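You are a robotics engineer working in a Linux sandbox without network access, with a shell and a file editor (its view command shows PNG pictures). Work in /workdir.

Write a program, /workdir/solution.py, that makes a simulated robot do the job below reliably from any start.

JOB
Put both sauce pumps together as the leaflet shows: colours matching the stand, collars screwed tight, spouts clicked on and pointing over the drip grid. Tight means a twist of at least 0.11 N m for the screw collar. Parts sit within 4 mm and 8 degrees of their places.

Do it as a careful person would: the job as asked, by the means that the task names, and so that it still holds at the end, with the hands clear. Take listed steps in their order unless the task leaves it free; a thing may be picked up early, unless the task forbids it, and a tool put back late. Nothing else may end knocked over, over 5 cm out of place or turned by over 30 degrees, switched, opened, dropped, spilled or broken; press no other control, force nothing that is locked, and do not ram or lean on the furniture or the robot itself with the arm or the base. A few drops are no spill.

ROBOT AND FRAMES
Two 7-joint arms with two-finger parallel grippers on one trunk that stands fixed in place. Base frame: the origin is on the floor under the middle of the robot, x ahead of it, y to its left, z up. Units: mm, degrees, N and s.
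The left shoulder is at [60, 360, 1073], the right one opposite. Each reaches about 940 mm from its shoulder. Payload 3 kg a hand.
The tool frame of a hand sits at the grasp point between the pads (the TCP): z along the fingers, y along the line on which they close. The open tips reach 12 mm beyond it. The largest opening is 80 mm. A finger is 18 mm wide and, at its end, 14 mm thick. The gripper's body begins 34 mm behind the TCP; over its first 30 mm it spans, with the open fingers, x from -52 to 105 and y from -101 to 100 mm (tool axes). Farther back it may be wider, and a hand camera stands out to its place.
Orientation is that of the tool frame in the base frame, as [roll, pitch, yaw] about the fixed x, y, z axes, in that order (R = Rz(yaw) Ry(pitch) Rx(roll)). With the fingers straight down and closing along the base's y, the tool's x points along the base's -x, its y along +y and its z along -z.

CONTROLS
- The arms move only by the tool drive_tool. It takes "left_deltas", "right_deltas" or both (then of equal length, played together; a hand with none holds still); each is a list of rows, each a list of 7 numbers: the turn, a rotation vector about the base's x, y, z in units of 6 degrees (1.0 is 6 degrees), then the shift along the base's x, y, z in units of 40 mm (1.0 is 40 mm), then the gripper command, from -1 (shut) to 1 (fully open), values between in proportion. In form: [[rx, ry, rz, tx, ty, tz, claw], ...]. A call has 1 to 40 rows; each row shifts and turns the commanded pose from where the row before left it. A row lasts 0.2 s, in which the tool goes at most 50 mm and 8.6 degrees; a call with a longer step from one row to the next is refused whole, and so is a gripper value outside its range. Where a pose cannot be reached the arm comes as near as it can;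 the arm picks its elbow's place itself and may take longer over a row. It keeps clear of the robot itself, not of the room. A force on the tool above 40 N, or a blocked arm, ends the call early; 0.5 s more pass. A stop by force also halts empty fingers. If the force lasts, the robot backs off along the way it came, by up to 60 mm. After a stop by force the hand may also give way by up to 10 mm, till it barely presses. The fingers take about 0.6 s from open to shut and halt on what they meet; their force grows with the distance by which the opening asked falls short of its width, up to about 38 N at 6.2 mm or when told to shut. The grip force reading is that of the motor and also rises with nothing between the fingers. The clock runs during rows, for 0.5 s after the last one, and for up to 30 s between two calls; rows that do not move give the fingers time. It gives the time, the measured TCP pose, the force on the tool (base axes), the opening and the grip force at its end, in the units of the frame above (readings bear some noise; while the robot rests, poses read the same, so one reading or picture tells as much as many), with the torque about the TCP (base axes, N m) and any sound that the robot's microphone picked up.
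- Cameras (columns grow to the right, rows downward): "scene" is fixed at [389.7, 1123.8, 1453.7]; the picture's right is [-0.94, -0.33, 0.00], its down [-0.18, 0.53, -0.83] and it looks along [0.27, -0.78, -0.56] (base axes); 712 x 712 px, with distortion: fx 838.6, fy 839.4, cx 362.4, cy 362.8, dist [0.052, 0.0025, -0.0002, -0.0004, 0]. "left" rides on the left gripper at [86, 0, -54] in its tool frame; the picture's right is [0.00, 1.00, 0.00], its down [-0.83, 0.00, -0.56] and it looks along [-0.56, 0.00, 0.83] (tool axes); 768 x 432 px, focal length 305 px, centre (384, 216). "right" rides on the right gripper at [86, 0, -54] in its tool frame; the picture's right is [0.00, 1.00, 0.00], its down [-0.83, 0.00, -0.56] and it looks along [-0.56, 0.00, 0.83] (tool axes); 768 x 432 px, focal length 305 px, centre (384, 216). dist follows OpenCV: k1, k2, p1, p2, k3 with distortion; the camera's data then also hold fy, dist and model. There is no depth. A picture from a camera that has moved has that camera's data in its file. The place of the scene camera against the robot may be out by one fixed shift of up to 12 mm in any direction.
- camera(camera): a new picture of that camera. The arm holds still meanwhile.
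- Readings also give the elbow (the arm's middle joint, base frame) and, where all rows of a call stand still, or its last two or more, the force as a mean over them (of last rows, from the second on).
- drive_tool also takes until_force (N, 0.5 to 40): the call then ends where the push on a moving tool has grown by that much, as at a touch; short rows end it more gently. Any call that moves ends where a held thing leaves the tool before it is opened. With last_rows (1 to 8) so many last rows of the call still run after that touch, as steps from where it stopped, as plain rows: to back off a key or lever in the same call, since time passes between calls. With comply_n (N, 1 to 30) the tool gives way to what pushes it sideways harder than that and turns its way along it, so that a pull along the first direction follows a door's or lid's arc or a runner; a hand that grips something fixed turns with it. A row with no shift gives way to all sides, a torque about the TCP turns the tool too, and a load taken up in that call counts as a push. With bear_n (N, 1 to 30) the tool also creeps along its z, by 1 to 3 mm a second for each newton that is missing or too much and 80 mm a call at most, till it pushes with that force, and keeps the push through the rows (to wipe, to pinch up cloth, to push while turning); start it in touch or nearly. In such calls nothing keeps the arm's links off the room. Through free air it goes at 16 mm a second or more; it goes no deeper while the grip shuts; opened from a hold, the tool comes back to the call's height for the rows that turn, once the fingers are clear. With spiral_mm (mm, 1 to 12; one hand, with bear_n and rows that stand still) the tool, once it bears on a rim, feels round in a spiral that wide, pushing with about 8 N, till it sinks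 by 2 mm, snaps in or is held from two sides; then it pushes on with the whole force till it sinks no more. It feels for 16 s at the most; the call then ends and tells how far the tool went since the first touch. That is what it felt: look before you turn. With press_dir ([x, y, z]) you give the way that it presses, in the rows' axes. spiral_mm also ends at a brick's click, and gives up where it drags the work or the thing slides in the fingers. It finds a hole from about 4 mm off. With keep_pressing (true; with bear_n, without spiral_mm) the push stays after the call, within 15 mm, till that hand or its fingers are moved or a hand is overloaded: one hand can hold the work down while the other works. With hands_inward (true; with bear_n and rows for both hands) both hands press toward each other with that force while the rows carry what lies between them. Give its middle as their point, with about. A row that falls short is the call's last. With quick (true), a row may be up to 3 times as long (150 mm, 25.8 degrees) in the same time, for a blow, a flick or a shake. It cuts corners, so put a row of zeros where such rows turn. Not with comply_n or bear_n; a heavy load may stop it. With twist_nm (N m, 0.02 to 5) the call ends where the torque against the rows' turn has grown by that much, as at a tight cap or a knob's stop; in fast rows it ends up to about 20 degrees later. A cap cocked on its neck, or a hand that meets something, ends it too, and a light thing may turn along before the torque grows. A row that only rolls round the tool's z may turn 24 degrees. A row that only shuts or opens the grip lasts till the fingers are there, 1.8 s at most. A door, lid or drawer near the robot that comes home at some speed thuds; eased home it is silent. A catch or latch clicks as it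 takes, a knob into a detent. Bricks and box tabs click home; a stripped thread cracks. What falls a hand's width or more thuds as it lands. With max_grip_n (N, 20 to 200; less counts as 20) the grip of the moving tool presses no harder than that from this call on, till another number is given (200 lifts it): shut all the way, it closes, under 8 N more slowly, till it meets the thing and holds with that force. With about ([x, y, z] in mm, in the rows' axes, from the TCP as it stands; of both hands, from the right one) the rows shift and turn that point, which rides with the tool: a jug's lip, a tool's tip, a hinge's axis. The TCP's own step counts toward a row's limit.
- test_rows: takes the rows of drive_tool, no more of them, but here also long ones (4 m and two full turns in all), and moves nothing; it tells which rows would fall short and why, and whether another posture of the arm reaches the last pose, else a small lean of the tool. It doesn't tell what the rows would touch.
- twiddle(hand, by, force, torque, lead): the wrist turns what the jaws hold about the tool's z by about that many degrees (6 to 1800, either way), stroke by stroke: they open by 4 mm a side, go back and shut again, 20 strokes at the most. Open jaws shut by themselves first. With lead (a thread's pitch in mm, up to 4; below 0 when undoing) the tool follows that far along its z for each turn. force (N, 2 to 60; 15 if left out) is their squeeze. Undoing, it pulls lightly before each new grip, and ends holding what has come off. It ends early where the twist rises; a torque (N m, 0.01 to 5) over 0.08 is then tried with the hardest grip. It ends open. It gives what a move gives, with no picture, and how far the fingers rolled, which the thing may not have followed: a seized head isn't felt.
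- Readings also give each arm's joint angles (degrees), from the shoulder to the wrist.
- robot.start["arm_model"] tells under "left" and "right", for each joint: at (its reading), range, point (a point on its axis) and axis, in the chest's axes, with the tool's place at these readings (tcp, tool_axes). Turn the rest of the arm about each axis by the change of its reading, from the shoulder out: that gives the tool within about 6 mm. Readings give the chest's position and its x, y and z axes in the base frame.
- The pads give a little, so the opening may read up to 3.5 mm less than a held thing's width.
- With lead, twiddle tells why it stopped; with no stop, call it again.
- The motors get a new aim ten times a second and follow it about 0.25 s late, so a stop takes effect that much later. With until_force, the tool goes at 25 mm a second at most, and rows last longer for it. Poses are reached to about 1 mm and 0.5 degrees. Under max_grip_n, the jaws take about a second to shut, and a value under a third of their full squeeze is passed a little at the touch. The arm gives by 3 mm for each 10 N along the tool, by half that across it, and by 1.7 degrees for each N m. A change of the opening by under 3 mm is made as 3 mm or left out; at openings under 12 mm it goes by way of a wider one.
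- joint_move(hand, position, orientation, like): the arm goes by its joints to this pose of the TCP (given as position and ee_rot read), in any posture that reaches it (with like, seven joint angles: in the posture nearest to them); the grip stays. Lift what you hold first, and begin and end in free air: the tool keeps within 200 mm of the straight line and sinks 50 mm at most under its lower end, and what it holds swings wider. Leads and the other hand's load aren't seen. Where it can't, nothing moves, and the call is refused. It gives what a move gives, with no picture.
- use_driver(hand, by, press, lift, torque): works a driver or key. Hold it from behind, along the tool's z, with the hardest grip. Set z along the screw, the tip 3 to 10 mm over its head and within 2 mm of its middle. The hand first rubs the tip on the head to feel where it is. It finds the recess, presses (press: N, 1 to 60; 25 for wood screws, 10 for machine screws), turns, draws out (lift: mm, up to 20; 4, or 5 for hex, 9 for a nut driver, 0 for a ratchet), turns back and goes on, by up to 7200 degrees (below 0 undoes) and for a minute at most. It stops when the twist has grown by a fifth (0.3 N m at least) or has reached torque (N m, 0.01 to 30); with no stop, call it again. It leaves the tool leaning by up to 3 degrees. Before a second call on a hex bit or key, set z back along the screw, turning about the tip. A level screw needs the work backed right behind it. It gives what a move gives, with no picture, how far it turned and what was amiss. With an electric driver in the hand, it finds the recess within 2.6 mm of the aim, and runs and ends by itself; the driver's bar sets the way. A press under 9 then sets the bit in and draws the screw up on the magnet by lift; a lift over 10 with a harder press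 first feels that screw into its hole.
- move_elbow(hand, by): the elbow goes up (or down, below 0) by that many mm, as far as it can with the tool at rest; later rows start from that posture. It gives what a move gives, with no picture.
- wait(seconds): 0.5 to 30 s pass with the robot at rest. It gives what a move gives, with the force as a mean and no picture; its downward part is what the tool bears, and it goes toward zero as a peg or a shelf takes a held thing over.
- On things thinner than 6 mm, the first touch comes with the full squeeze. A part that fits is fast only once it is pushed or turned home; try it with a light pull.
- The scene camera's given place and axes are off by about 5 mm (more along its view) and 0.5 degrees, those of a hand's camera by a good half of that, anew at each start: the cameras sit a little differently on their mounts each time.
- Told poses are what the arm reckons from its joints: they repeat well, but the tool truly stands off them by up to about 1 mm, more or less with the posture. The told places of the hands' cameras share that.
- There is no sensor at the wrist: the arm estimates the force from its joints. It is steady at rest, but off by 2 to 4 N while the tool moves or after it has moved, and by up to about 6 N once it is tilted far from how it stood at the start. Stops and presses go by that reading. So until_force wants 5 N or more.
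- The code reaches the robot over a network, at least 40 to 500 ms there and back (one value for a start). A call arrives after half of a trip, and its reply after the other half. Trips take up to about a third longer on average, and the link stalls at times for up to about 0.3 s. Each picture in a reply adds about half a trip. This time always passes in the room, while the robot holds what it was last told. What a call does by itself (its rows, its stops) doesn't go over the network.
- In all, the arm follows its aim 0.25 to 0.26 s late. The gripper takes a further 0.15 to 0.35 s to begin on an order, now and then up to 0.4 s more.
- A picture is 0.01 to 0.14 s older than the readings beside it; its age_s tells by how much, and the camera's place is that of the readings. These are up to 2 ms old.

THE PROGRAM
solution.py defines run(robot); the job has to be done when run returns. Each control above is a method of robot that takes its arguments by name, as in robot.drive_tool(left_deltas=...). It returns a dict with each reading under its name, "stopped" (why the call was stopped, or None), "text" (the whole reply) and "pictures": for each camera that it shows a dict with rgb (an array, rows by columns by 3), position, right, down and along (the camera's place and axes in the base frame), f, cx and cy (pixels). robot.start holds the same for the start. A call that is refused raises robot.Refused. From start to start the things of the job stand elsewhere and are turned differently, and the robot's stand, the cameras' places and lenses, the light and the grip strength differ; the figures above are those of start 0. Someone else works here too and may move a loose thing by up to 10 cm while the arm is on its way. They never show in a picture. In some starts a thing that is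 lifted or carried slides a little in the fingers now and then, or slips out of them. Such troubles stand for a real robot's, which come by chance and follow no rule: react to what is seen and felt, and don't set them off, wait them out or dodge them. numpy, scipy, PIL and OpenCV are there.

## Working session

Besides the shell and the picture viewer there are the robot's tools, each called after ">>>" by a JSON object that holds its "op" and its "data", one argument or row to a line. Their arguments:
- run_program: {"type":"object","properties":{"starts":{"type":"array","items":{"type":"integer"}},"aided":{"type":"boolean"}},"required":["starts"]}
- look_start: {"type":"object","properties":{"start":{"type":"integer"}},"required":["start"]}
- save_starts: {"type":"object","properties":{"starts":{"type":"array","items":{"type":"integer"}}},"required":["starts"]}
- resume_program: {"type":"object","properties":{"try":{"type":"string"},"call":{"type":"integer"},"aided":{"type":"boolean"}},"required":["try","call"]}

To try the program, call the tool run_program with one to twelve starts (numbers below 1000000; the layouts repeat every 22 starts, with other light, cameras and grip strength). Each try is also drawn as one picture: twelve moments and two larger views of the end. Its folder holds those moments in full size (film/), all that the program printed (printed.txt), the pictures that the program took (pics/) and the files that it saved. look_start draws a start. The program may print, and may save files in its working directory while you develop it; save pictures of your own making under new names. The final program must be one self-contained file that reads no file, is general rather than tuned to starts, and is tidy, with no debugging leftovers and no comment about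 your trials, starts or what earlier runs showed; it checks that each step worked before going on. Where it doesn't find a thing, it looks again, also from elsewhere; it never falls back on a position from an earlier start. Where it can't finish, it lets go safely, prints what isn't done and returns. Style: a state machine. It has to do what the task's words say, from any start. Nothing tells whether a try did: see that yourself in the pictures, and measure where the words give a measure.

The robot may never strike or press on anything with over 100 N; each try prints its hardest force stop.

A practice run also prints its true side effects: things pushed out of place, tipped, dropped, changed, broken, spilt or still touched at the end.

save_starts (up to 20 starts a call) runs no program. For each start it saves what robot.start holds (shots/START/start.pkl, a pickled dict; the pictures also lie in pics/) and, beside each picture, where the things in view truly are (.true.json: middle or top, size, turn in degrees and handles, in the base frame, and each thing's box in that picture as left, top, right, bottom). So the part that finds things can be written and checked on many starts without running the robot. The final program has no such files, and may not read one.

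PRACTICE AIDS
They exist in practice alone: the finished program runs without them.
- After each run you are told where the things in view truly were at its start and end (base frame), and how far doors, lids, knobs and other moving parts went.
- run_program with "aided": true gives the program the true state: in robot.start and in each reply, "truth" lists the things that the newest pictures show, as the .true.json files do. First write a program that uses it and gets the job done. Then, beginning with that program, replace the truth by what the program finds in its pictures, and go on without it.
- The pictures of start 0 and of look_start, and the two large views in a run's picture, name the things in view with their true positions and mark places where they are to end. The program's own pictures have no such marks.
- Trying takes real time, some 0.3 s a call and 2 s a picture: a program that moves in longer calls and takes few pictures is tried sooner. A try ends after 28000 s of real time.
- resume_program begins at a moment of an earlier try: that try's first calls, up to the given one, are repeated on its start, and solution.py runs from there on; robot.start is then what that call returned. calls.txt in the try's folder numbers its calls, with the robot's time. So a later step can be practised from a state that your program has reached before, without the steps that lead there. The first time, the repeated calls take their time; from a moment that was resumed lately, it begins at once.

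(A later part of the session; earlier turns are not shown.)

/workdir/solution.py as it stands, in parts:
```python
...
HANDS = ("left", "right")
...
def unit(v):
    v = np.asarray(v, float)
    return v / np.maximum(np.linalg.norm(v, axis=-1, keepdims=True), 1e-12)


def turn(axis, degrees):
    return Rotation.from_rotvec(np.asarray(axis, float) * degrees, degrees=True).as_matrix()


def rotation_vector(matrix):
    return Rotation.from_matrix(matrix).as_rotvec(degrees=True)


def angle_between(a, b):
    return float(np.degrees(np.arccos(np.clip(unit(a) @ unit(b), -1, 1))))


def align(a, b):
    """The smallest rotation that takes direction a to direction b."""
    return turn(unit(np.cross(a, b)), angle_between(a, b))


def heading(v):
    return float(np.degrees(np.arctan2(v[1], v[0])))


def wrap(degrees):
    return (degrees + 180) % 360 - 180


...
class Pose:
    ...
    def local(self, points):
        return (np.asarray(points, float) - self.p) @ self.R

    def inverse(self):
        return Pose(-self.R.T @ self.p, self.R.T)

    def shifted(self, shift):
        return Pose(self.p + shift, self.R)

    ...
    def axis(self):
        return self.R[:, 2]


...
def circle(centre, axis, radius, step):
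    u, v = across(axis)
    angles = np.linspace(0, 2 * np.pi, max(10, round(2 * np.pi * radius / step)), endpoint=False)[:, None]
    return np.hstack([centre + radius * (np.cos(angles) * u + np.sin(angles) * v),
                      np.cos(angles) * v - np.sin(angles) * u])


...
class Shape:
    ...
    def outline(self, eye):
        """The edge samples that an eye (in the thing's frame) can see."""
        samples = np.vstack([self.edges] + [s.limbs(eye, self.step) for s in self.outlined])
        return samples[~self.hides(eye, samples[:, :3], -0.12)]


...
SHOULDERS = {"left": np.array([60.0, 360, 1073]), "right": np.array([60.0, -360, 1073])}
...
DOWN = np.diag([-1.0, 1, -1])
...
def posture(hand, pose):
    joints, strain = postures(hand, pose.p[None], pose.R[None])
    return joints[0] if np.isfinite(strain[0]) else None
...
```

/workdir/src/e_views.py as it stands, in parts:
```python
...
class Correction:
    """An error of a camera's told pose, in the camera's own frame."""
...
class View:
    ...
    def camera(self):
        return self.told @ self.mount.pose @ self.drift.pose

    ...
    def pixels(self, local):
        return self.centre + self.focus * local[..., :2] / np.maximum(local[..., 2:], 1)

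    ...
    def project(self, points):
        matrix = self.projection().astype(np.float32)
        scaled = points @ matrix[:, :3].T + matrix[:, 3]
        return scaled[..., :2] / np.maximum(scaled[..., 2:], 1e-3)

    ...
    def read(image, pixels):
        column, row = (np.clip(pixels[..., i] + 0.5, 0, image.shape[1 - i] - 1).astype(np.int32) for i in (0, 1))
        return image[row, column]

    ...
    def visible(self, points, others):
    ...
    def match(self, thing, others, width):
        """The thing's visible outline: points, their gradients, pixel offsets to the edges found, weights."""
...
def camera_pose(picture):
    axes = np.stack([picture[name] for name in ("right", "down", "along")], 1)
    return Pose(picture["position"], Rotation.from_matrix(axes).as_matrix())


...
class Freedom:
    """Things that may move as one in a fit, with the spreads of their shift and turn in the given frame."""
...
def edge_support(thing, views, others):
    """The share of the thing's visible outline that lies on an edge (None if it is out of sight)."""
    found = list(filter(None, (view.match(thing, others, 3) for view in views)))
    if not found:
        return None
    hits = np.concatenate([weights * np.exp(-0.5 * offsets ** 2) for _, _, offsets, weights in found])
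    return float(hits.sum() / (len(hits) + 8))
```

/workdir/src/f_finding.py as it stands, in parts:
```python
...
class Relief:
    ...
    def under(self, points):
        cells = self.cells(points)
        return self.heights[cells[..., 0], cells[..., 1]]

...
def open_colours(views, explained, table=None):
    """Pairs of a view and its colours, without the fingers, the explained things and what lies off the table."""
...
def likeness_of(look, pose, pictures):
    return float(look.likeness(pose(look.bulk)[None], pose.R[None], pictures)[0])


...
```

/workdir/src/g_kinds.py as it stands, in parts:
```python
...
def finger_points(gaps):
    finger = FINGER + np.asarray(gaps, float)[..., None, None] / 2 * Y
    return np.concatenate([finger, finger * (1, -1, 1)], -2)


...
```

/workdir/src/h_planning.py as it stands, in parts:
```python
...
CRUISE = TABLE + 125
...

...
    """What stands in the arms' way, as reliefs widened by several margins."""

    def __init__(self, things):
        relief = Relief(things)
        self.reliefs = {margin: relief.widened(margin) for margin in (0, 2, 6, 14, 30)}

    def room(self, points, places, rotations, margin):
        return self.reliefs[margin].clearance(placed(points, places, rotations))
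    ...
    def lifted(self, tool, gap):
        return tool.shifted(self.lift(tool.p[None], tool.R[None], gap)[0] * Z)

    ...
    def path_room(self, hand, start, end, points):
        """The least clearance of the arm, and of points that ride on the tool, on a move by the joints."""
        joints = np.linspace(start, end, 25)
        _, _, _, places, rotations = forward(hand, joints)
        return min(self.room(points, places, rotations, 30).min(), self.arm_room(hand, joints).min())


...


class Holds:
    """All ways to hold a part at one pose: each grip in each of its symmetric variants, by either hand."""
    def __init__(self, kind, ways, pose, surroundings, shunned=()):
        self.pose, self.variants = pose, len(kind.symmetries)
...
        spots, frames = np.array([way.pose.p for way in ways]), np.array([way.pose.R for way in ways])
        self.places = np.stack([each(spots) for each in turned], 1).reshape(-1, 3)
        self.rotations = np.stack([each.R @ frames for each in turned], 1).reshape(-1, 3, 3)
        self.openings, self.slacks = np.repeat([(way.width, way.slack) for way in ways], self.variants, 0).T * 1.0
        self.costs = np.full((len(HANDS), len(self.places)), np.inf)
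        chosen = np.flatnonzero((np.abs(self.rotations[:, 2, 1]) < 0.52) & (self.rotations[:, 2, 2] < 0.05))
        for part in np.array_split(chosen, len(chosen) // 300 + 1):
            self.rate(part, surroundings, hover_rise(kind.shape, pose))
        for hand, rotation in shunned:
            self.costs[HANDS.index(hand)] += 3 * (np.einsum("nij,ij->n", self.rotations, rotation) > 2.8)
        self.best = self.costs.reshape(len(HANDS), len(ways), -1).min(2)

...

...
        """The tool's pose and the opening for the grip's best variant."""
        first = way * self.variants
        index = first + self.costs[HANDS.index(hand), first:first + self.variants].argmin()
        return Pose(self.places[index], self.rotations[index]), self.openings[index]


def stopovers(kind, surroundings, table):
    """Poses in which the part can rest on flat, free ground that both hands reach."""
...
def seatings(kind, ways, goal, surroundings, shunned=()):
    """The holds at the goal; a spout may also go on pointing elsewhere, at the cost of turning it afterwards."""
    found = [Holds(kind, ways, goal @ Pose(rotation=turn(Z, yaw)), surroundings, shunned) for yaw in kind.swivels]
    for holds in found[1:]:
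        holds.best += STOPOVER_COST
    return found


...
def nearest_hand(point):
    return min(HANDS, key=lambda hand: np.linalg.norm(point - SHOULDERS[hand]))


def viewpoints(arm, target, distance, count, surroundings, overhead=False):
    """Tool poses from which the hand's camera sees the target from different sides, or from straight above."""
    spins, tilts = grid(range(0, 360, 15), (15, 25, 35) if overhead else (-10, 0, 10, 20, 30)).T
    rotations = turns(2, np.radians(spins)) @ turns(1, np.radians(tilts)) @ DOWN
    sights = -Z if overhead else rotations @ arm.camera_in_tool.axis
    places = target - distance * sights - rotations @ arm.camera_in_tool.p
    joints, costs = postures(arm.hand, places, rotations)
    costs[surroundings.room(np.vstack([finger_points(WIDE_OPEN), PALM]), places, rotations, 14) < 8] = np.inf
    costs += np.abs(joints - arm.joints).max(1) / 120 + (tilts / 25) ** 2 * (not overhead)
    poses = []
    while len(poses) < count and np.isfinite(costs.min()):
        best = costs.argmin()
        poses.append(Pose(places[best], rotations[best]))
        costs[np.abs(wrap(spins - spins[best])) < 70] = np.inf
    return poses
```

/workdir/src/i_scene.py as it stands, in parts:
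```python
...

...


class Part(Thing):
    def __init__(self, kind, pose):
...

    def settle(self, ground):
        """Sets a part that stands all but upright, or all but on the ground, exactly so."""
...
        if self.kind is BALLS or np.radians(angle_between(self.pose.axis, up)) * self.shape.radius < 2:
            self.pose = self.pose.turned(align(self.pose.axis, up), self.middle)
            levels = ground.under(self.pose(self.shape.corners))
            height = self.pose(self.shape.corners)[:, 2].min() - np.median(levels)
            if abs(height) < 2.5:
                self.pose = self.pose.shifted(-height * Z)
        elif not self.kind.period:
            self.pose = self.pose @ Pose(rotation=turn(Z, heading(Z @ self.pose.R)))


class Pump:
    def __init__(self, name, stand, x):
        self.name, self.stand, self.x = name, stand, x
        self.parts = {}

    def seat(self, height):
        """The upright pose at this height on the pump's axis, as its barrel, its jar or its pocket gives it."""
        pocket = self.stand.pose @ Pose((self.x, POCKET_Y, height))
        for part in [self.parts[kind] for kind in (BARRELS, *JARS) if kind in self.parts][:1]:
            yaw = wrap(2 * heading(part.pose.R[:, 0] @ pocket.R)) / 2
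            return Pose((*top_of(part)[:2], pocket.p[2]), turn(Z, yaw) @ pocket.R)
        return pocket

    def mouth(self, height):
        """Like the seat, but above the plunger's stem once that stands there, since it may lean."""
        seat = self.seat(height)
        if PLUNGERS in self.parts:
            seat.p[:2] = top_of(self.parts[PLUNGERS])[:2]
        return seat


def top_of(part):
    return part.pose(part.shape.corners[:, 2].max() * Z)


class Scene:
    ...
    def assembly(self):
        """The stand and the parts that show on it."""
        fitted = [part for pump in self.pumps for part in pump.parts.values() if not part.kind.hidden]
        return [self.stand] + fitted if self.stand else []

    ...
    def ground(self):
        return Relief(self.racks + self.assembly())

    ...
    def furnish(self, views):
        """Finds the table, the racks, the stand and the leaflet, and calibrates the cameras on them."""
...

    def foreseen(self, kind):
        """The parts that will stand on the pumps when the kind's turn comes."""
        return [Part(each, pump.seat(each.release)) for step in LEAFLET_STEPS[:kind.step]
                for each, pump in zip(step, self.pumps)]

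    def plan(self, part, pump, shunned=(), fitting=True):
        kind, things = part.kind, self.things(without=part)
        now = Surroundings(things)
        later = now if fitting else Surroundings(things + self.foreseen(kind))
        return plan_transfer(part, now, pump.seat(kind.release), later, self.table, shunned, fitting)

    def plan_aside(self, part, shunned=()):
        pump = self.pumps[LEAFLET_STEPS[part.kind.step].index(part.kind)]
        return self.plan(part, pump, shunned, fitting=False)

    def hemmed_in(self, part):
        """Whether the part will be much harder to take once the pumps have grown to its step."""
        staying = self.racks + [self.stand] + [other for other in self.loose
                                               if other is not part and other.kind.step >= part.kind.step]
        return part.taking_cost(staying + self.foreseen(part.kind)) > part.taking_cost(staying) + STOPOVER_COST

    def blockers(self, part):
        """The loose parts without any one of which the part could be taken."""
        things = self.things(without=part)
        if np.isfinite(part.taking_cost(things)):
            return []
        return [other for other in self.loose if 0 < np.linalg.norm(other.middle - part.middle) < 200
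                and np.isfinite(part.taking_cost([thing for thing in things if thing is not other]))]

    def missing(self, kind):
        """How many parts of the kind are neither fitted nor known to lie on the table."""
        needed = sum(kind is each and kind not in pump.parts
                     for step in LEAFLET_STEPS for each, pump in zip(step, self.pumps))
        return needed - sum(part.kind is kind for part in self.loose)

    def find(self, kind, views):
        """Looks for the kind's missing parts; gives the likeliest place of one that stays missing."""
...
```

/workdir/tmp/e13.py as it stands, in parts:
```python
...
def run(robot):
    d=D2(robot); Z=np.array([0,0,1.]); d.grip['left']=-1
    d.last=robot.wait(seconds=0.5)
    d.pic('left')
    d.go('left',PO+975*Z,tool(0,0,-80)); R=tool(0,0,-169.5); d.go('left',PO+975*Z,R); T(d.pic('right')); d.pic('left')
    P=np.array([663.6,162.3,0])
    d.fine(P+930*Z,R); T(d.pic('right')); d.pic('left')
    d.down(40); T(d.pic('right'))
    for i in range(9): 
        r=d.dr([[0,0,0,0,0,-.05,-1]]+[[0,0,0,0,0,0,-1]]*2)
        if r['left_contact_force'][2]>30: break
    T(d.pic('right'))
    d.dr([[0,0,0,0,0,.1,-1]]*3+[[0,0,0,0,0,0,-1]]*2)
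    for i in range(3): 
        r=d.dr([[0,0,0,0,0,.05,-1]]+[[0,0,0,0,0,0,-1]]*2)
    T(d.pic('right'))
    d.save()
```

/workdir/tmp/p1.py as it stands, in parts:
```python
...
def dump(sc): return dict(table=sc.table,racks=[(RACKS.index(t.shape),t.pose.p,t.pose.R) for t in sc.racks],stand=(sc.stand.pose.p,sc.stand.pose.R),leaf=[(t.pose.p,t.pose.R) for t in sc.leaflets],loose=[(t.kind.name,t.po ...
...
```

```bash
cd /workdir && python - <<'E'
def rep(a,b):
    global s
    assert s.count(a)>=1,a
    s=s.replace(a,b)
s=open('src/h_planning.py').read()
rep('''def hover_rise(shape, pose):
    """How far a part at this pose is raised to travel."""
    return max(CRUISE - pose(shape.corners)[:, 2].min(), 50)''','''def hover_rise(kind, pose):
    """How far above this pose a part travels."""
    return max(CRUISE - pose(kind.shape.corners)[:, 2].min(), kind.entry - kind.release + 50)''')
rep("hover_rise(kind.shape, pose)","hover_rise(kind, pose)")
rep('''        turned = [pose @ symmetry for symmetry in kind.symmetries]
''','''        upmost = Pose(rotation=turn(Z, 0 if kind.period else heading(Z @ pose.R)))
        turned = [pose @ upmost @ symmetry for symmetry in kind.symmetries]
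''')
open('src/h_planning.py','w').write(s)
s=open('tmp/p2.py').read(); rep("hover_rise(kind.shape,","hover_rise(kind,"); open('tmp/p2.py','w').write(s)
s=open('src/i_scene.py').read()
rep(s[s.index("    def settle(self, ground):"):s.index("class Pump:")],'''    def settle(self, ground):
        """Sets a part that all but stands upright on the ground exactly so; tells whether it did."""
        up = Z if self.pose.axis[2] > 0 or self.kind is BALLS else -Z
        pose = self.pose.turned(align(self.pose.axis, up), self.middle)
        corners = pose(self.shape.corners)
        height = corners[:, 2].min() - np.median(ground.under(corners))
        if self.kind is BALLS:
            self.pose = pose
        if np.radians(angle_between(self.pose.axis, up)) * self.shape.radius < 2 and abs(height) < 2.5:
            self.pose = pose.shifted(-height * Z)
            return True
        return False


''')
rep('''    def foreseen(self, kind):''','''    def refine(self, part, views):
        """Fits a loose part to close views; tells whether the last view bears it out."""
        things = self.things()
        log("refine", part)
        fit([Freedom([part], (3, 3, 1, 3, 3, 4))], views, things, (8, 5, 3, 2))
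        if part.settle(self.ground()):
            fit([Freedom([part], LEVEL)], views, things, (3, 2))
        support = edge_support(part, views[-1:], things)
        likeness = likeness_of(part.kind.look, part.pose, open_colours(views[-1:], []))
        log("   ->", part, support, likeness, views[-1])
        return support is None or support > 0.4 and likeness > 0.05

    def track(self, views, carried=()):
        """Fits the stand, with all that is on it, to close views; tells whether they bear it out."""
        things = self.things() + list(carried)
        freedom = Freedom(self.assembly(), (3, 3, 0.7, 0.001, 0.001, 1.5))
        freedom.move(np.array([0, 0, TABLE - self.stand.pose.p[2], 0, 0, 0]))
        fit([freedom], views, things, (6, 4, 3, 2))
        support = edge_support(self.stand, views, things)
        log("track", self.stand.pose.p, heading(self.stand.pose.R[:, 0]), support)
        return support is None or support > 0.35

    def foreseen(self, kind):''')
open('src/i_scene.py','w').write(s)
E
cat > src/j_arm.py <<'E'


# --------------------------------------------------------------------------
# One arm with its gripper and camera
# --------------------------------------------------------------------------

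TOUCH_FORCE = 6
PARKING = {"left": Pose((430, 650, 1030), turn(Z, 30) @ DOWN), "right": Pose((430, -650, 1030), turn(Z, -30) @ DOWN)}


class Arm:
    def __init__(self, robot, hand):
        self.robot, self.hand, self.reply = robot, hand, robot.start
        self.camera_in_tool = self.pose.inverse() @ camera_pose(robot.start["pictures"][hand])
        self.mount = Correction([3, 3, 5, 0.3, 0.3, 0.3])
        self.opening = WIDE_OPEN

    def reading(self, name):
        return np.array(self.reply[f"{self.hand}_{name}"], float)

    @property
    def pose(self):
        return Pose(self.reading("position"),
                    Rotation.from_euler("xyz", self.reading("ee_rot"), degrees=True).as_matrix())

    @property
    def joints(self):
        return self.reading("joint angles")

    @property
    def gap(self):
        return float(self.reading("finger_gap"))

    def call(self, control, **arguments):
        """Gives an order; tells whether it ran to its end."""
        try:
            self.reply = control(**arguments)
        except self.robot.Refused as refusal:
            raise Setback(f"the {self.hand} arm refused an order: {refusal}") from refusal
        return not self.reply["stopped"]

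    def look(self):
        picture = self.robot.camera(camera=self.hand)["pictures"][self.hand]
        return View(picture, self.mount, self.camera_in_tool, self.gap)

    def slide(self, shift, spin=np.zeros(3), step=12, **options):
        count = int(np.clip(np.ceil(max(np.linalg.norm(shift) / step, np.linalg.norm(spin) / 4)), 1, 40))
        row = np.r_[spin / count / 6, shift / count / 40, self.opening / 40 - 1].tolist()
        return self.call(self.robot.drive_tool, **{f"{self.hand}_deltas": [row] * count}, **options)

    def move(self, target, **options):
        start = self.pose
        return self.slide(target.p - start.p, rotation_vector(target.R @ start.R.T), **options)

    def approach(self, target):
        """Moves slowly, stopping at a touch; tells whether the target was reached."""
        for _ in range(2):
            self.move(target, step=5, until_force=TOUCH_FORCE)
            log("  approach", self.pose.p - target.p, self.reading("contact_force"), self.reply["stopped"])
            if np.linalg.norm(self.pose.p - target.p) < 2:
                return True
        return False

    def grip(self, opening, force=25):
        self.opening = min(opening, WIDE_OPEN)
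        self.slide(np.zeros(3), max_grip_n=force)

    def within_reach(self, pose):
        """The pose, drawn toward the shoulder as far as it takes, and the joint angles for it."""
        inward = unit((SHOULDERS[self.hand] - pose.p) * (1, 1, 0))
        for pull in range(0, 200, 10):
            joints = posture(self.hand, pose.shifted(pull * inward))
            if joints is not None:
                return pose.shifted(pull * inward), joints
        raise Setback(f"the {self.hand} arm does not reach that far")

    def travel(self, target, surroundings, load=np.zeros((0, 3))):
        """Goes to the target over the top of all things; load holds the corners of what the hand carries."""
        points = np.vstack([finger_points(self.gap), PALM, load])
        level = CRUISE
        for _ in range(6):
            lows = [pose(points)[:, 2].min() for pose in (self.pose, target)]
            if lows[0] < level - 5:
                self.move(self.within_reach(self.pose.shifted((level - lows[0]) * Z))[0], step=20)
            end, joints = self.within_reach(target.shifted(max(level - lows[1], 0) * Z))
            room = surroundings.path_room(self.hand, self.joints, joints, points)
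            if room > 10:
                break
            level = max(level, min(lows)) + 16 - room
        else:
            raise Setback(f"the {self.hand} arm finds no free way")
        angles = Rotation.from_matrix(end.R).as_euler("xyz", degrees=True)
        arrived = self.call(self.robot.joint_move, hand=self.hand, position=end.p.tolist(),
                            orientation=angles.tolist(), like=joints.tolist())
        log("  travel", self.hand, end.p, level, self.joints, np.abs(self.joints - joints).max(), self.reply["stopped"])
        if arrived and np.linalg.norm(self.pose.p - target.p) > 4:
            arrived = self.move(target)
        if not arrived:
            raise Setback(f"the {self.hand} arm was stopped on its way")

    def park(self, surroundings):
        if np.linalg.norm(self.pose.p - PARKING[self.hand].p) > 20:
            self.travel(PARKING[self.hand], surroundings)
E
cat > src/k_job.py <<'E'


# --------------------------------------------------------------------------
# The job, as a state machine: each state is a method that returns the next
# --------------------------------------------------------------------------

SURVEY_HEIGHT = TABLE + 260
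SURVEY = {"right": [(620, 100, 0), (620, -100, 0), (620, -300, 0), (770, -250, 0), (740, 0, 0), (700, 80, -90),
                    (750, -100, -90), (750, -290, 90), (740, -60, 90), (760, -120, 180)],
          "left": [(620, 700, 0), (770, 620, 0), (770, 380, 0), (620, 480, 0), (620, 240, 0), (750, 320, 90),
                   (720, 90, 90), (760, 330, -90), (750, 700, -90), (790, 500, 180), (790, 230, 180)]}
BACK_OFF = 25
TIGHTENING_HEIGHT, TIGHT_HEIGHT = 141, 112
THREAD_PITCH, TIGHTENING_TORQUE = 3, 0.18
CLICK_FORCE = 30
MOST_SETBACKS = 10


def backed_off(tool):
    return tool.shifted(-BACK_OFF * tool.axis)


class Job:
    def __init__(self, robot):
        self.arms = {hand: Arm(robot, hand) for hand in HANDS}
        self.arm = self.arms["left"]
        self.scene = Scene()
        self.steps = [(kind, index) for step in LEAFLET_STEPS for index, kind in enumerate(step)]
        self.hints = {}
        self.transfer = self.held = None
        self.shunned, self.setbacks = [], 0

    def run(self):
        state = self.survey
        while state:
            log("STATE", state.__name__, self.steps[0][0].name if self.steps else "")
            try:
                state = state()
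            except Setback as setback:
                print("Setback:", setback)
                log("SETBACK", setback)
                self.setbacks += 1
                state = self.recover if self.setbacks <= MOST_SETBACKS else self.give_up

    # ----- helpers

    @property
    def kind(self):
        return self.steps[0][0]

    @property
    def pump(self):
        return self.scene.pumps[self.steps[0][1]]

    def surroundings(self, without=None):
        return Surroundings(self.scene.things(without))

    def use(self, hand):
        """Makes the hand the working one, with the other out of its way."""
        if self.arm.hand != hand:
            self.arm.park(self.surroundings())
        self.arm = self.arms[hand]

    def views_from(self, poses):
        surroundings, views = self.surroundings(), []
        if self.arm.opening < WIDE_OPEN:
            self.arm.grip(WIDE_OPEN)
        for pose in poses:
            self.arm.travel(pose, surroundings)
            views.append(self.arm.look())
        return views

    def sweep(self, stations):
        views = []
        for hand in sorted(HANDS, key=lambda each: each != self.arm.hand)[::-1]:
            self.use(hand)
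            views += self.views_from(Pose((x, y, SURVEY_HEIGHT), turn(Z, yaw) @ DOWN) for x, y, yaw in stations[hand])
        return views

    def look_at(self, target, distance, count, overhead=False):
        self.use(nearest_hand(target))
        return self.views_from(viewpoints(self.arm, target, distance, count, self.surroundings(), overhead))

    def lose(self, part, reason):
        """Forgets where a part is, so that it will be sought near its last place."""
        if part in self.scene.loose:
            self.scene.loose.remove(part)
        for pump in self.scene.pumps:
            if pump.parts.get(part.kind) is part:
                del pump.parts[part.kind]
        self.hints[part.kind] = part.middle
        raise Setback(f"the {part.kind.name} {reason}")

    def grasp(self, part, grip, tool, opening):
        """Comes down on a part, correcting the aim by two pictures, and closes the fingers on it."""
        arm, surroundings = self.arm, self.surroundings(without=part)
        part.pose = tool @ grip.pose.inverse()
        views = self.views_from([tool.shifted(hover_rise(part.kind, part.pose) * Z)])
        if not self.scene.refine(part, views):
            self.lose(part, "is no longer where it was")
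        arm.opening = opening
        arm.move(backed_off(surroundings.lifted(part.pose @ grip.pose, opening)).shifted(22 * Z))
        if not self.scene.refine(part, views + [arm.look()]):
            self.lose(part, "is no longer where it was")
        tool = surroundings.lifted(part.pose @ grip.pose, opening)
        if not (arm.approach(backed_off(tool)) and arm.approach(tool.shifted(-6 * tool.axis)) and arm.approach(tool)):
            self.shunned.append((arm.hand, tool.R))
            self.lose(part, "could not be reached")
        arm.grip(0, 200 if part.kind in SPOUTS else 25)
        log("closed", arm.gap, grip.width)
        if not -4.5 < arm.gap - grip.width < 2.5:
            arm.grip(opening)
            self.shunned.append((arm.hand, tool.R))
            self.lose(part, "was not gripped as planned")
        held = arm.pose.inverse() @ part.pose
        pinch = held @ grip.pose
        self.held = held.turned(align(pinch.R[:, 1], Y), pinch.p).shifted(-pinch.p[1] * Y)

    def load(self):
        return self.held(self.transfer.part.shape.corners)

    def feel_load(self):
        part = self.transfer.part
        part.pose = self.arm.pose @ self.held
        if self.arm.gap < self.transfer.grip.width - 5:
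            self.held = None
            self.lose(part, "slipped out of the fingers")

    def see_load(self):
        """Takes a picture and checks in it how the part sits in the fingers."""
        self.feel_load()
        part, view = self.transfer.part, self.arm.look()
        part.pose = view.tool @ self.held
        log("load", LoadProbe(part, view, self.held, self.scene.things()))
        return view

    def actual_grip(self):
        return self.transfer.grip._replace(pose=self.held.inverse())

    def tool_for(self, target):
        """The tool's pose that brings the held part to an upright target by the least turn."""
        rotation = (self.arm.pose @ self.held).R
        rotation = align(rotation[:, 2], Z) @ rotation
        if self.kind.period:
            fold = 360 / self.kind.period
            rotation = turn(Z, wrap(fold * (heading(target.R[:, 0]) - heading(rotation[:, 0]))) / fold) @ rotation
        return Pose(target.p, rotation) @ self.held.inverse()

    def let_go(self, opening):
        part = self.transfer.part
        part.pose = self.arm.pose @ self.held
        self.arm.grip(opening)
        self.held = None
        self.arm.move(backed_off(self.arm.pose), step=6)
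        self.arm.slide(25 * Z)

    # ----- states

    def survey(self):
        self.arms["right"].opening = WIDE_OPEN
        views = self.sweep(SURVEY)
        self.scene.furnish(views)
        for kind in SEARCH_ORDER:
            hint = self.scene.find(kind, views)
            if self.scene.missing(kind):
                self.hints[kind] = hint
        return self.choose

    def search(self):
        kind, place = self.hints.popitem()
        views = []
        if place is not None:
            views = self.look_at(np.append(place[:2], MAT), 290, 3)
            self.scene.find(kind, views)
        if self.scene.missing(kind):
            self.scene.find(kind, views + self.sweep(SURVEY))
        return self.choose

    def choose(self):
        scene = self.scene
        if self.hints:
            return self.search
        if not self.steps:
            return self.finish
        parts = [part for part in scene.loose if part.kind is self.kind]
        if not parts:
            self.hints[self.kind] = None
            raise Setback(f"no {self.kind.name} is to be found")
        early = [part for part in scene.loose if self.kind in JARS and part.kind not in JARS and scene.hemmed_in(part)]
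        for plans in ((scene.plan_aside(part, self.shunned) for part in early),
                      (scene.plan(part, self.pump, self.shunned) for part in parts),
                      (scene.plan_aside(other, self.shunned) for part in parts for other in scene.blockers(part))):
            self.transfer = min((plan for plan in plans if np.isfinite(plan.cost)), key=lambda plan: plan.cost, default=None)
            if self.transfer:
                log("plan", self.transfer.part, self.transfer.hand, self.transfer.cost, self.transfer.grip.pose.p, angle_between(-self.transfer.grip.pose.axis, Z), self.transfer.opening, self.transfer.stopover and self.transfer.stopover.p)
                return self.pick
        self.lose(parts[0], "can't be taken where it lies")

    def pick(self):
        _, part, hand, grip, tool, opening, stopover = self.transfer
        self.use(hand)
        self.grasp(part, grip, tool, opening)
        self.scene.loose.remove(part)
        self.see_load()
        rise = hover_rise(part.kind, part.pose)
        self.arm.slide(12 * Z, step=6)
        self.arm.slide((rise - 12) * Z, step=18)
        self.feel_load()
        return self.put_aside if stopover else self.fit_part

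    def put_aside(self):
        arm, part, surroundings = self.arm, self.transfer.part, self.surroundings()
        choices = [self.transfer.stopover] if self.transfer.stopover else stopovers(part.kind, surroundings, self.scene.table)
        holds = min((Holds(part.kind, [self.actual_grip()], pose, surroundings) for pose in choices),
                    key=lambda each: each.cost(arm.hand), default=None)
        if holds is None or not np.isfinite(holds.cost(arm.hand)):
            self.transfer = self.transfer._replace(stopover=None)
            raise Setback(f"the {part.kind.name} can't be put down there")
        tool, opening = holds.choice(arm.hand)
        arm.travel(tool.shifted(hover_rise(part.kind, holds.pose) * Z), surroundings, self.load())
        self.see_load()
        arm.move(tool.shifted(25 * Z))
        arm.approach(tool.shifted(6 * Z))
        self.feel_load()
        arm.slide(-14 * Z, step=3, until_force=TOUCH_FORCE)
        log("put down", arm.pose.p - tool.p, arm.reading("contact_force"), arm.reply["stopped"])
        self.let_go(opening)
        part.settle(self.scene.ground())
        self.scene.loose.append(part)
        return self.choose

    def fit_part(self):
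        arm, kind, pump, part = self.arm, self.kind, self.pump, self.transfer.part
        surroundings = self.surroundings()
        holds = min(seatings(kind, [self.actual_grip()], pump.seat(kind.release), surroundings),
                    key=lambda each: each.cost(arm.hand))
        if not np.isfinite(holds.cost(arm.hand)):
            return self.put_aside
        tool, opening = holds.choice(arm.hand)
        swivel = pump.seat(kind.release).inverse() @ holds.pose
        arm.travel(tool.shifted(hover_rise(kind, holds.pose) * Z), surroundings, self.load())
        for height in (28, 10):
            view = self.see_load()
            if not self.scene.track([view], [part]):
                raise Setback("the stand is no longer where it was")
            log("aim", part, view)
            arm.approach(self.tool_for(pump.mouth(kind.entry + height) @ swivel))
        arm.approach(self.tool_for(pump.mouth(kind.entry + 3) @ swivel))
        self.feel_load()
        depth = kind.entry - kind.release
        path = [pump.mouth(kind.entry + 3).p, pump.mouth(kind.entry - 0.45 * depth).p,
                pump.seat(kind.entry - 0.85 * depth).p, pump.seat(kind.release - (0 if kind.hidden else 6)).p]
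        for start, end in zip(path, path[1:]):
            if not arm.slide(end - start, step=4, until_force=TOUCH_FORCE):
                break
        short = (arm.pose @ self.held).p[2] - pump.seat(kind.release).p[2]
        log("inserted", short, arm.reading("contact_force"), arm.reply["stopped"])
        if short > 2.5:
            arm.slide((depth + 30 - short) * Z, step=8)
            raise Setback(f"the {kind.name} did not go in")
        if kind in SPOUTS:
            arm.slide(-18 * Z, step=2, until_force=CLICK_FORCE)
            log("pressed", (arm.pose @ self.held).p[2], arm.reading("contact_force"), [line for line in arm.reply["text"].split("\n") if "heard" in line])
            arm.slide(12 * Z, step=4) if False else None
        self.let_go(opening)
        pump.parts[kind] = part
        return self.inspect

    def inspect(self):
        kind, pump = self.kind, self.pump
        part = pump.parts[kind]
        if kind.hidden:
            views = self.look_at(top_of(pump.parts[BARRELS]), 125, 1, overhead=True)
            self.scene.track(views)
            log("bore", kind.name, views[0].project(pump.seat(64).p), views[0])
            return self.advance
        views = self.look_at(top_of(part), 170, 2)
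        self.scene.track(views)
        fit([Freedom([part], (1.5, 1.5, 1.5, 3, 3, 2))], views, self.scene.things(), (6, 4, 3, 2))
        support = edge_support(part, views, self.scene.things())
        log("inspect", part, support, pump.seat(kind.release).local(part.pose.p), *views)
        if kind is COLLARS and not self.tight:
            return self.tighten
        return self.advance

    tight = False

    def tighten(self):
        pump = self.pump
        place = pump.seat(TIGHTENING_HEIGHT).p
        self.use(nearest_hand(place))
        arm = self.arm
        tool = upright_tool(arm.hand, place)
        self.scene.track(self.views_from([tool.shifted(-55 * tool.axis)]))
        arm.opening = 52
        for _ in range(6):
            if not arm.approach(Pose(pump.seat(TIGHTENING_HEIGHT).p, align(arm.pose.axis, tool.axis) @ arm.pose.R)):
                raise Setback("the collar could not be reached")
            arm.call(arm.robot.twiddle, hand=arm.hand, by=360, force=20, torque=TIGHTENING_TORQUE, lead=THREAD_PITCH)
            log("twiddle", arm.pose.p - pump.seat(TIGHTENING_HEIGHT).p, arm.joints, arm.gap, arm.reply["stopped"], [line for line in arm.reply["text"].split("\n") if not line.startswith(("left", "right", "chest", "clock"))])
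            if "torque asked" in arm.reply["text"]:
                break
        arm.slide(50 * Z)
        collar = pump.parts[COLLARS]
        collar.pose = pump.seat(TIGHT_HEIGHT)
        self.tight = True
        return self.inspect

    def advance(self):
        self.steps.pop(0)
        self.shunned, self.setbacks, self.tight = [], 0, False
        return self.choose

    def recover(self):
        if self.held is not None:
            self.feel_load()
            return self.put_aside if self.transfer.stopover or self.setbacks % 3 == 0 else self.fit_part
        if self.arm.opening == 0:
            self.arm.grip(30)
        return self.choose if self.scene.stand else self.survey

    def give_up(self):
        print("Not done:", ", ".join(kind.name for kind, _ in self.steps))
        return None

    def finish(self):
        self.arm.park(self.surroundings())
        print("Both pumps are put together.")
        return None


def run(robot):
    Job(robot).run()
E
python - <<'E'
def rep(a,b):
    global s
    assert s.count(a)==1,a
    s=s.replace(a,b)
s=open('/workdir/src/h_planning.py').read()
rep('''    def choice(self, hand, way=0):''','''    def cost(self, hand):
        return self.best[HANDS.index(hand)].min()

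    def choice(self, hand, way=0):''')
rep('''def viewpoints(''','''def upright_tool(hand, place):
    """The reachable tool pose at the place that points down the most nearly."""
    outward = unit((place - SHOULDERS[hand]) * (1, 1, 0))
    for lean in range(15):
        tool = Pose(place, turn(np.cross(outward, Z), lean) @ turn(Z, heading(outward)) @ DOWN)
        if all(posture(hand, tool.shifted(4 * outward - back * tool.axis)) is not None for back in (0, 55)):
            return tool
    raise Setback("the pump stands out of reach")


def viewpoints(''')
rep('''class Surroundings:''','''class Setback(Exception):
    """A step did not work out and has to be tried again."""


class Surroundings:''')
open('/workdir/src/h_planning.py','w').write(s)
s=open('/workdir/src/i_scene.py').read()
rep('''class Setback(Exception):
    """A step did not work out and has to be tried again."""


''','')
open('/workdir/src/i_scene.py','w').write(s)
E
cat > dev.py <<'E'


# ---- development hooks (not in the final build)
import os, pickle, time, traceback
cv2.setNumThreads(1)
np.set_printoptions(precision=1, suppress=True, linewidth=200)
DEV = dict(job=None, truth=[], n=0, clock=0, pics=0)
_view_init = View.__init__
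def _init(self, picture, *a):
    _view_init(self, picture, *a); self.jpg = cv2.imencode('.jpg', picture['rgb'][..., ::-1], [1, 92])[1]; self.number = DEV['pics']; self.truth = DEV['truth']
View.__init__ = _init

def _part(p):
    s = f"{p.kind.name}@{p.middle} T{angle_between(p.pose.axis, Z):.1f}"
    c = [t for t in DEV['truth'] or [] if p.kind.name in t['name']]
    if c:
        t = min(c, key=lambda t: np.linalg.norm(t['centre'] - p.middle))
        s += f" err{p.middle - t['centre']} T{t['tilt']}"
    return s

def _overlay(v):
    job = DEV['job']; things = job.scene.things()
    if job.held is not None: things = things + [job.transfer.part]
    im = cv2.resize(cv2.imdecode(v.jpg, 1), None, fx=2, fy=2, interpolation=cv2.INTER_CUBIC); c = v.camera
    for t in things:
        e = t.pose(t.shape.outline(t.pose.local(c.p))[:, :3]); e = e[v.visible(e, [o for o in things if o is not t])]
        for u in ((v.pixels(c.local(e)) + .5) * 2).astype(int): cv2.circle(im, (int(u[0]), int(u[1])), 1, (255, 255, 0), -1)
    os.makedirs('ov', exist_ok=True); cv2.imwrite(f'ov/{v.number:03d}.jpg', im, [1, 80])
    pickle.dump(dict(things=[(getattr(getattr(t, 'kind', None), 'name', None) or ('stand' if t.shape is STAND else 'leaflet' if t.shape is LEAFLET else f'rack{RACKS.index(t.shape)}'), t.pose.p, t.pose.R) for t in things],
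                     mount=(v.mount.pose.p, v.mount.pose.R), tool=(v.tool.p, v.tool.R), told=(v.told.p, v.told.R), f=v.focus, c=v.centre, gap=v.gap, truth=v.truth, rgb=v.jpg,
                     held=None if job.held is None else (job.held.p, job.held.R), table=job.scene.table), open(f'ov/{v.number:03d}.pkl', 'wb'))
    return f"<{v.number}>"

class LoadProbe:
    def __init__(self, part, view, held, others):
        t = Part(part.kind, view.tool @ held); s0 = edge_support(t, [view], others) or 0
        fit([Freedom([t], (2, 1, 2, 1, 3, 1), view.tool.shifted(t.middle - view.tool.p))], [view], others, (8, 5, 3, 2))
        d = view.tool.local(t.middle) - held(part.shape.middle); r = rotation_vector(view.tool.R.T @ t.pose.R @ held.R.T)
        self.s = f"{_part(part)} sup{s0:.2f}->{edge_support(t, [view], others) or 0:.2f} d{d} r{r} gap{view.gap} {_overlay(view)}"

def log(*args):
    out = []
    for a in args:
        if isinstance(a, Part): out.append(_part(a))
        elif isinstance(a, View): out.append(_overlay(a))
        elif isinstance(a, LoadProbe): out.append(a.s)
        elif isinstance(a, (float, np.floating)): out.append(f"{a:.2f}")
        else: out.append(str(a))
    with open('log.txt', 'a') as f: f.write(f"{DEV['clock']:.0f} #{DEV['n']} " + ' '.join(out) + '\n')

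class _Robot:
    def __init__(self, robot): self._r = robot; self.start = robot.start; self.Refused = robot.Refused
    def __getattr__(self, name):
        def call(**k):
            r = getattr(self._r, name)(**k); DEV['n'] += 1; DEV['clock'] = r.get('clock', DEV['clock'])
            if name == 'camera': DEV['truth'] = r.get('truth'); DEV['pics'] += 1
            for line in r.get('text', '').split('\n'):
                if 'heard' in line: log('   >>', line)
            return r
        return call

def run(robot):
    DEV['job'] = job = Job(_Robot(robot))
    if os.path.exists('/workdir/steps.txt'): job.steps = job.steps[:int(open('/workdir/steps.txt').read())]
    try: job.run()
    except Exception:
        log(traceback.format_exc()); print(traceback.format_exc()[-600:])
    log('cpu', time.process_time())
E
cat > build.py <<'E'
import glob,sys,re
src=''.join(open(f).read() for f in sorted(glob.glob('/workdir/src/*.py')))
if 'final' in sys.argv:
    src=''.join(l for l in src.splitlines(True) if not re.match(r'\s*log\(',l))
else:
    src="import os; os.environ['OMP_NUM_THREADS']='1'; os.environ['OPENBLAS_NUM_THREADS']='1'\n"+src+open('/workdir/dev.py').read()
compile(src,'solution.py','exec'); open('/workdir/solution.py','w').write(src); print(len(src.splitlines()),'lines')
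E
python build.py; python -c "import pyflakes" 2>&1 | tail -1
```

```text
1849 lines
ModuleNotFoundError: No module named 'pyflakes'
```

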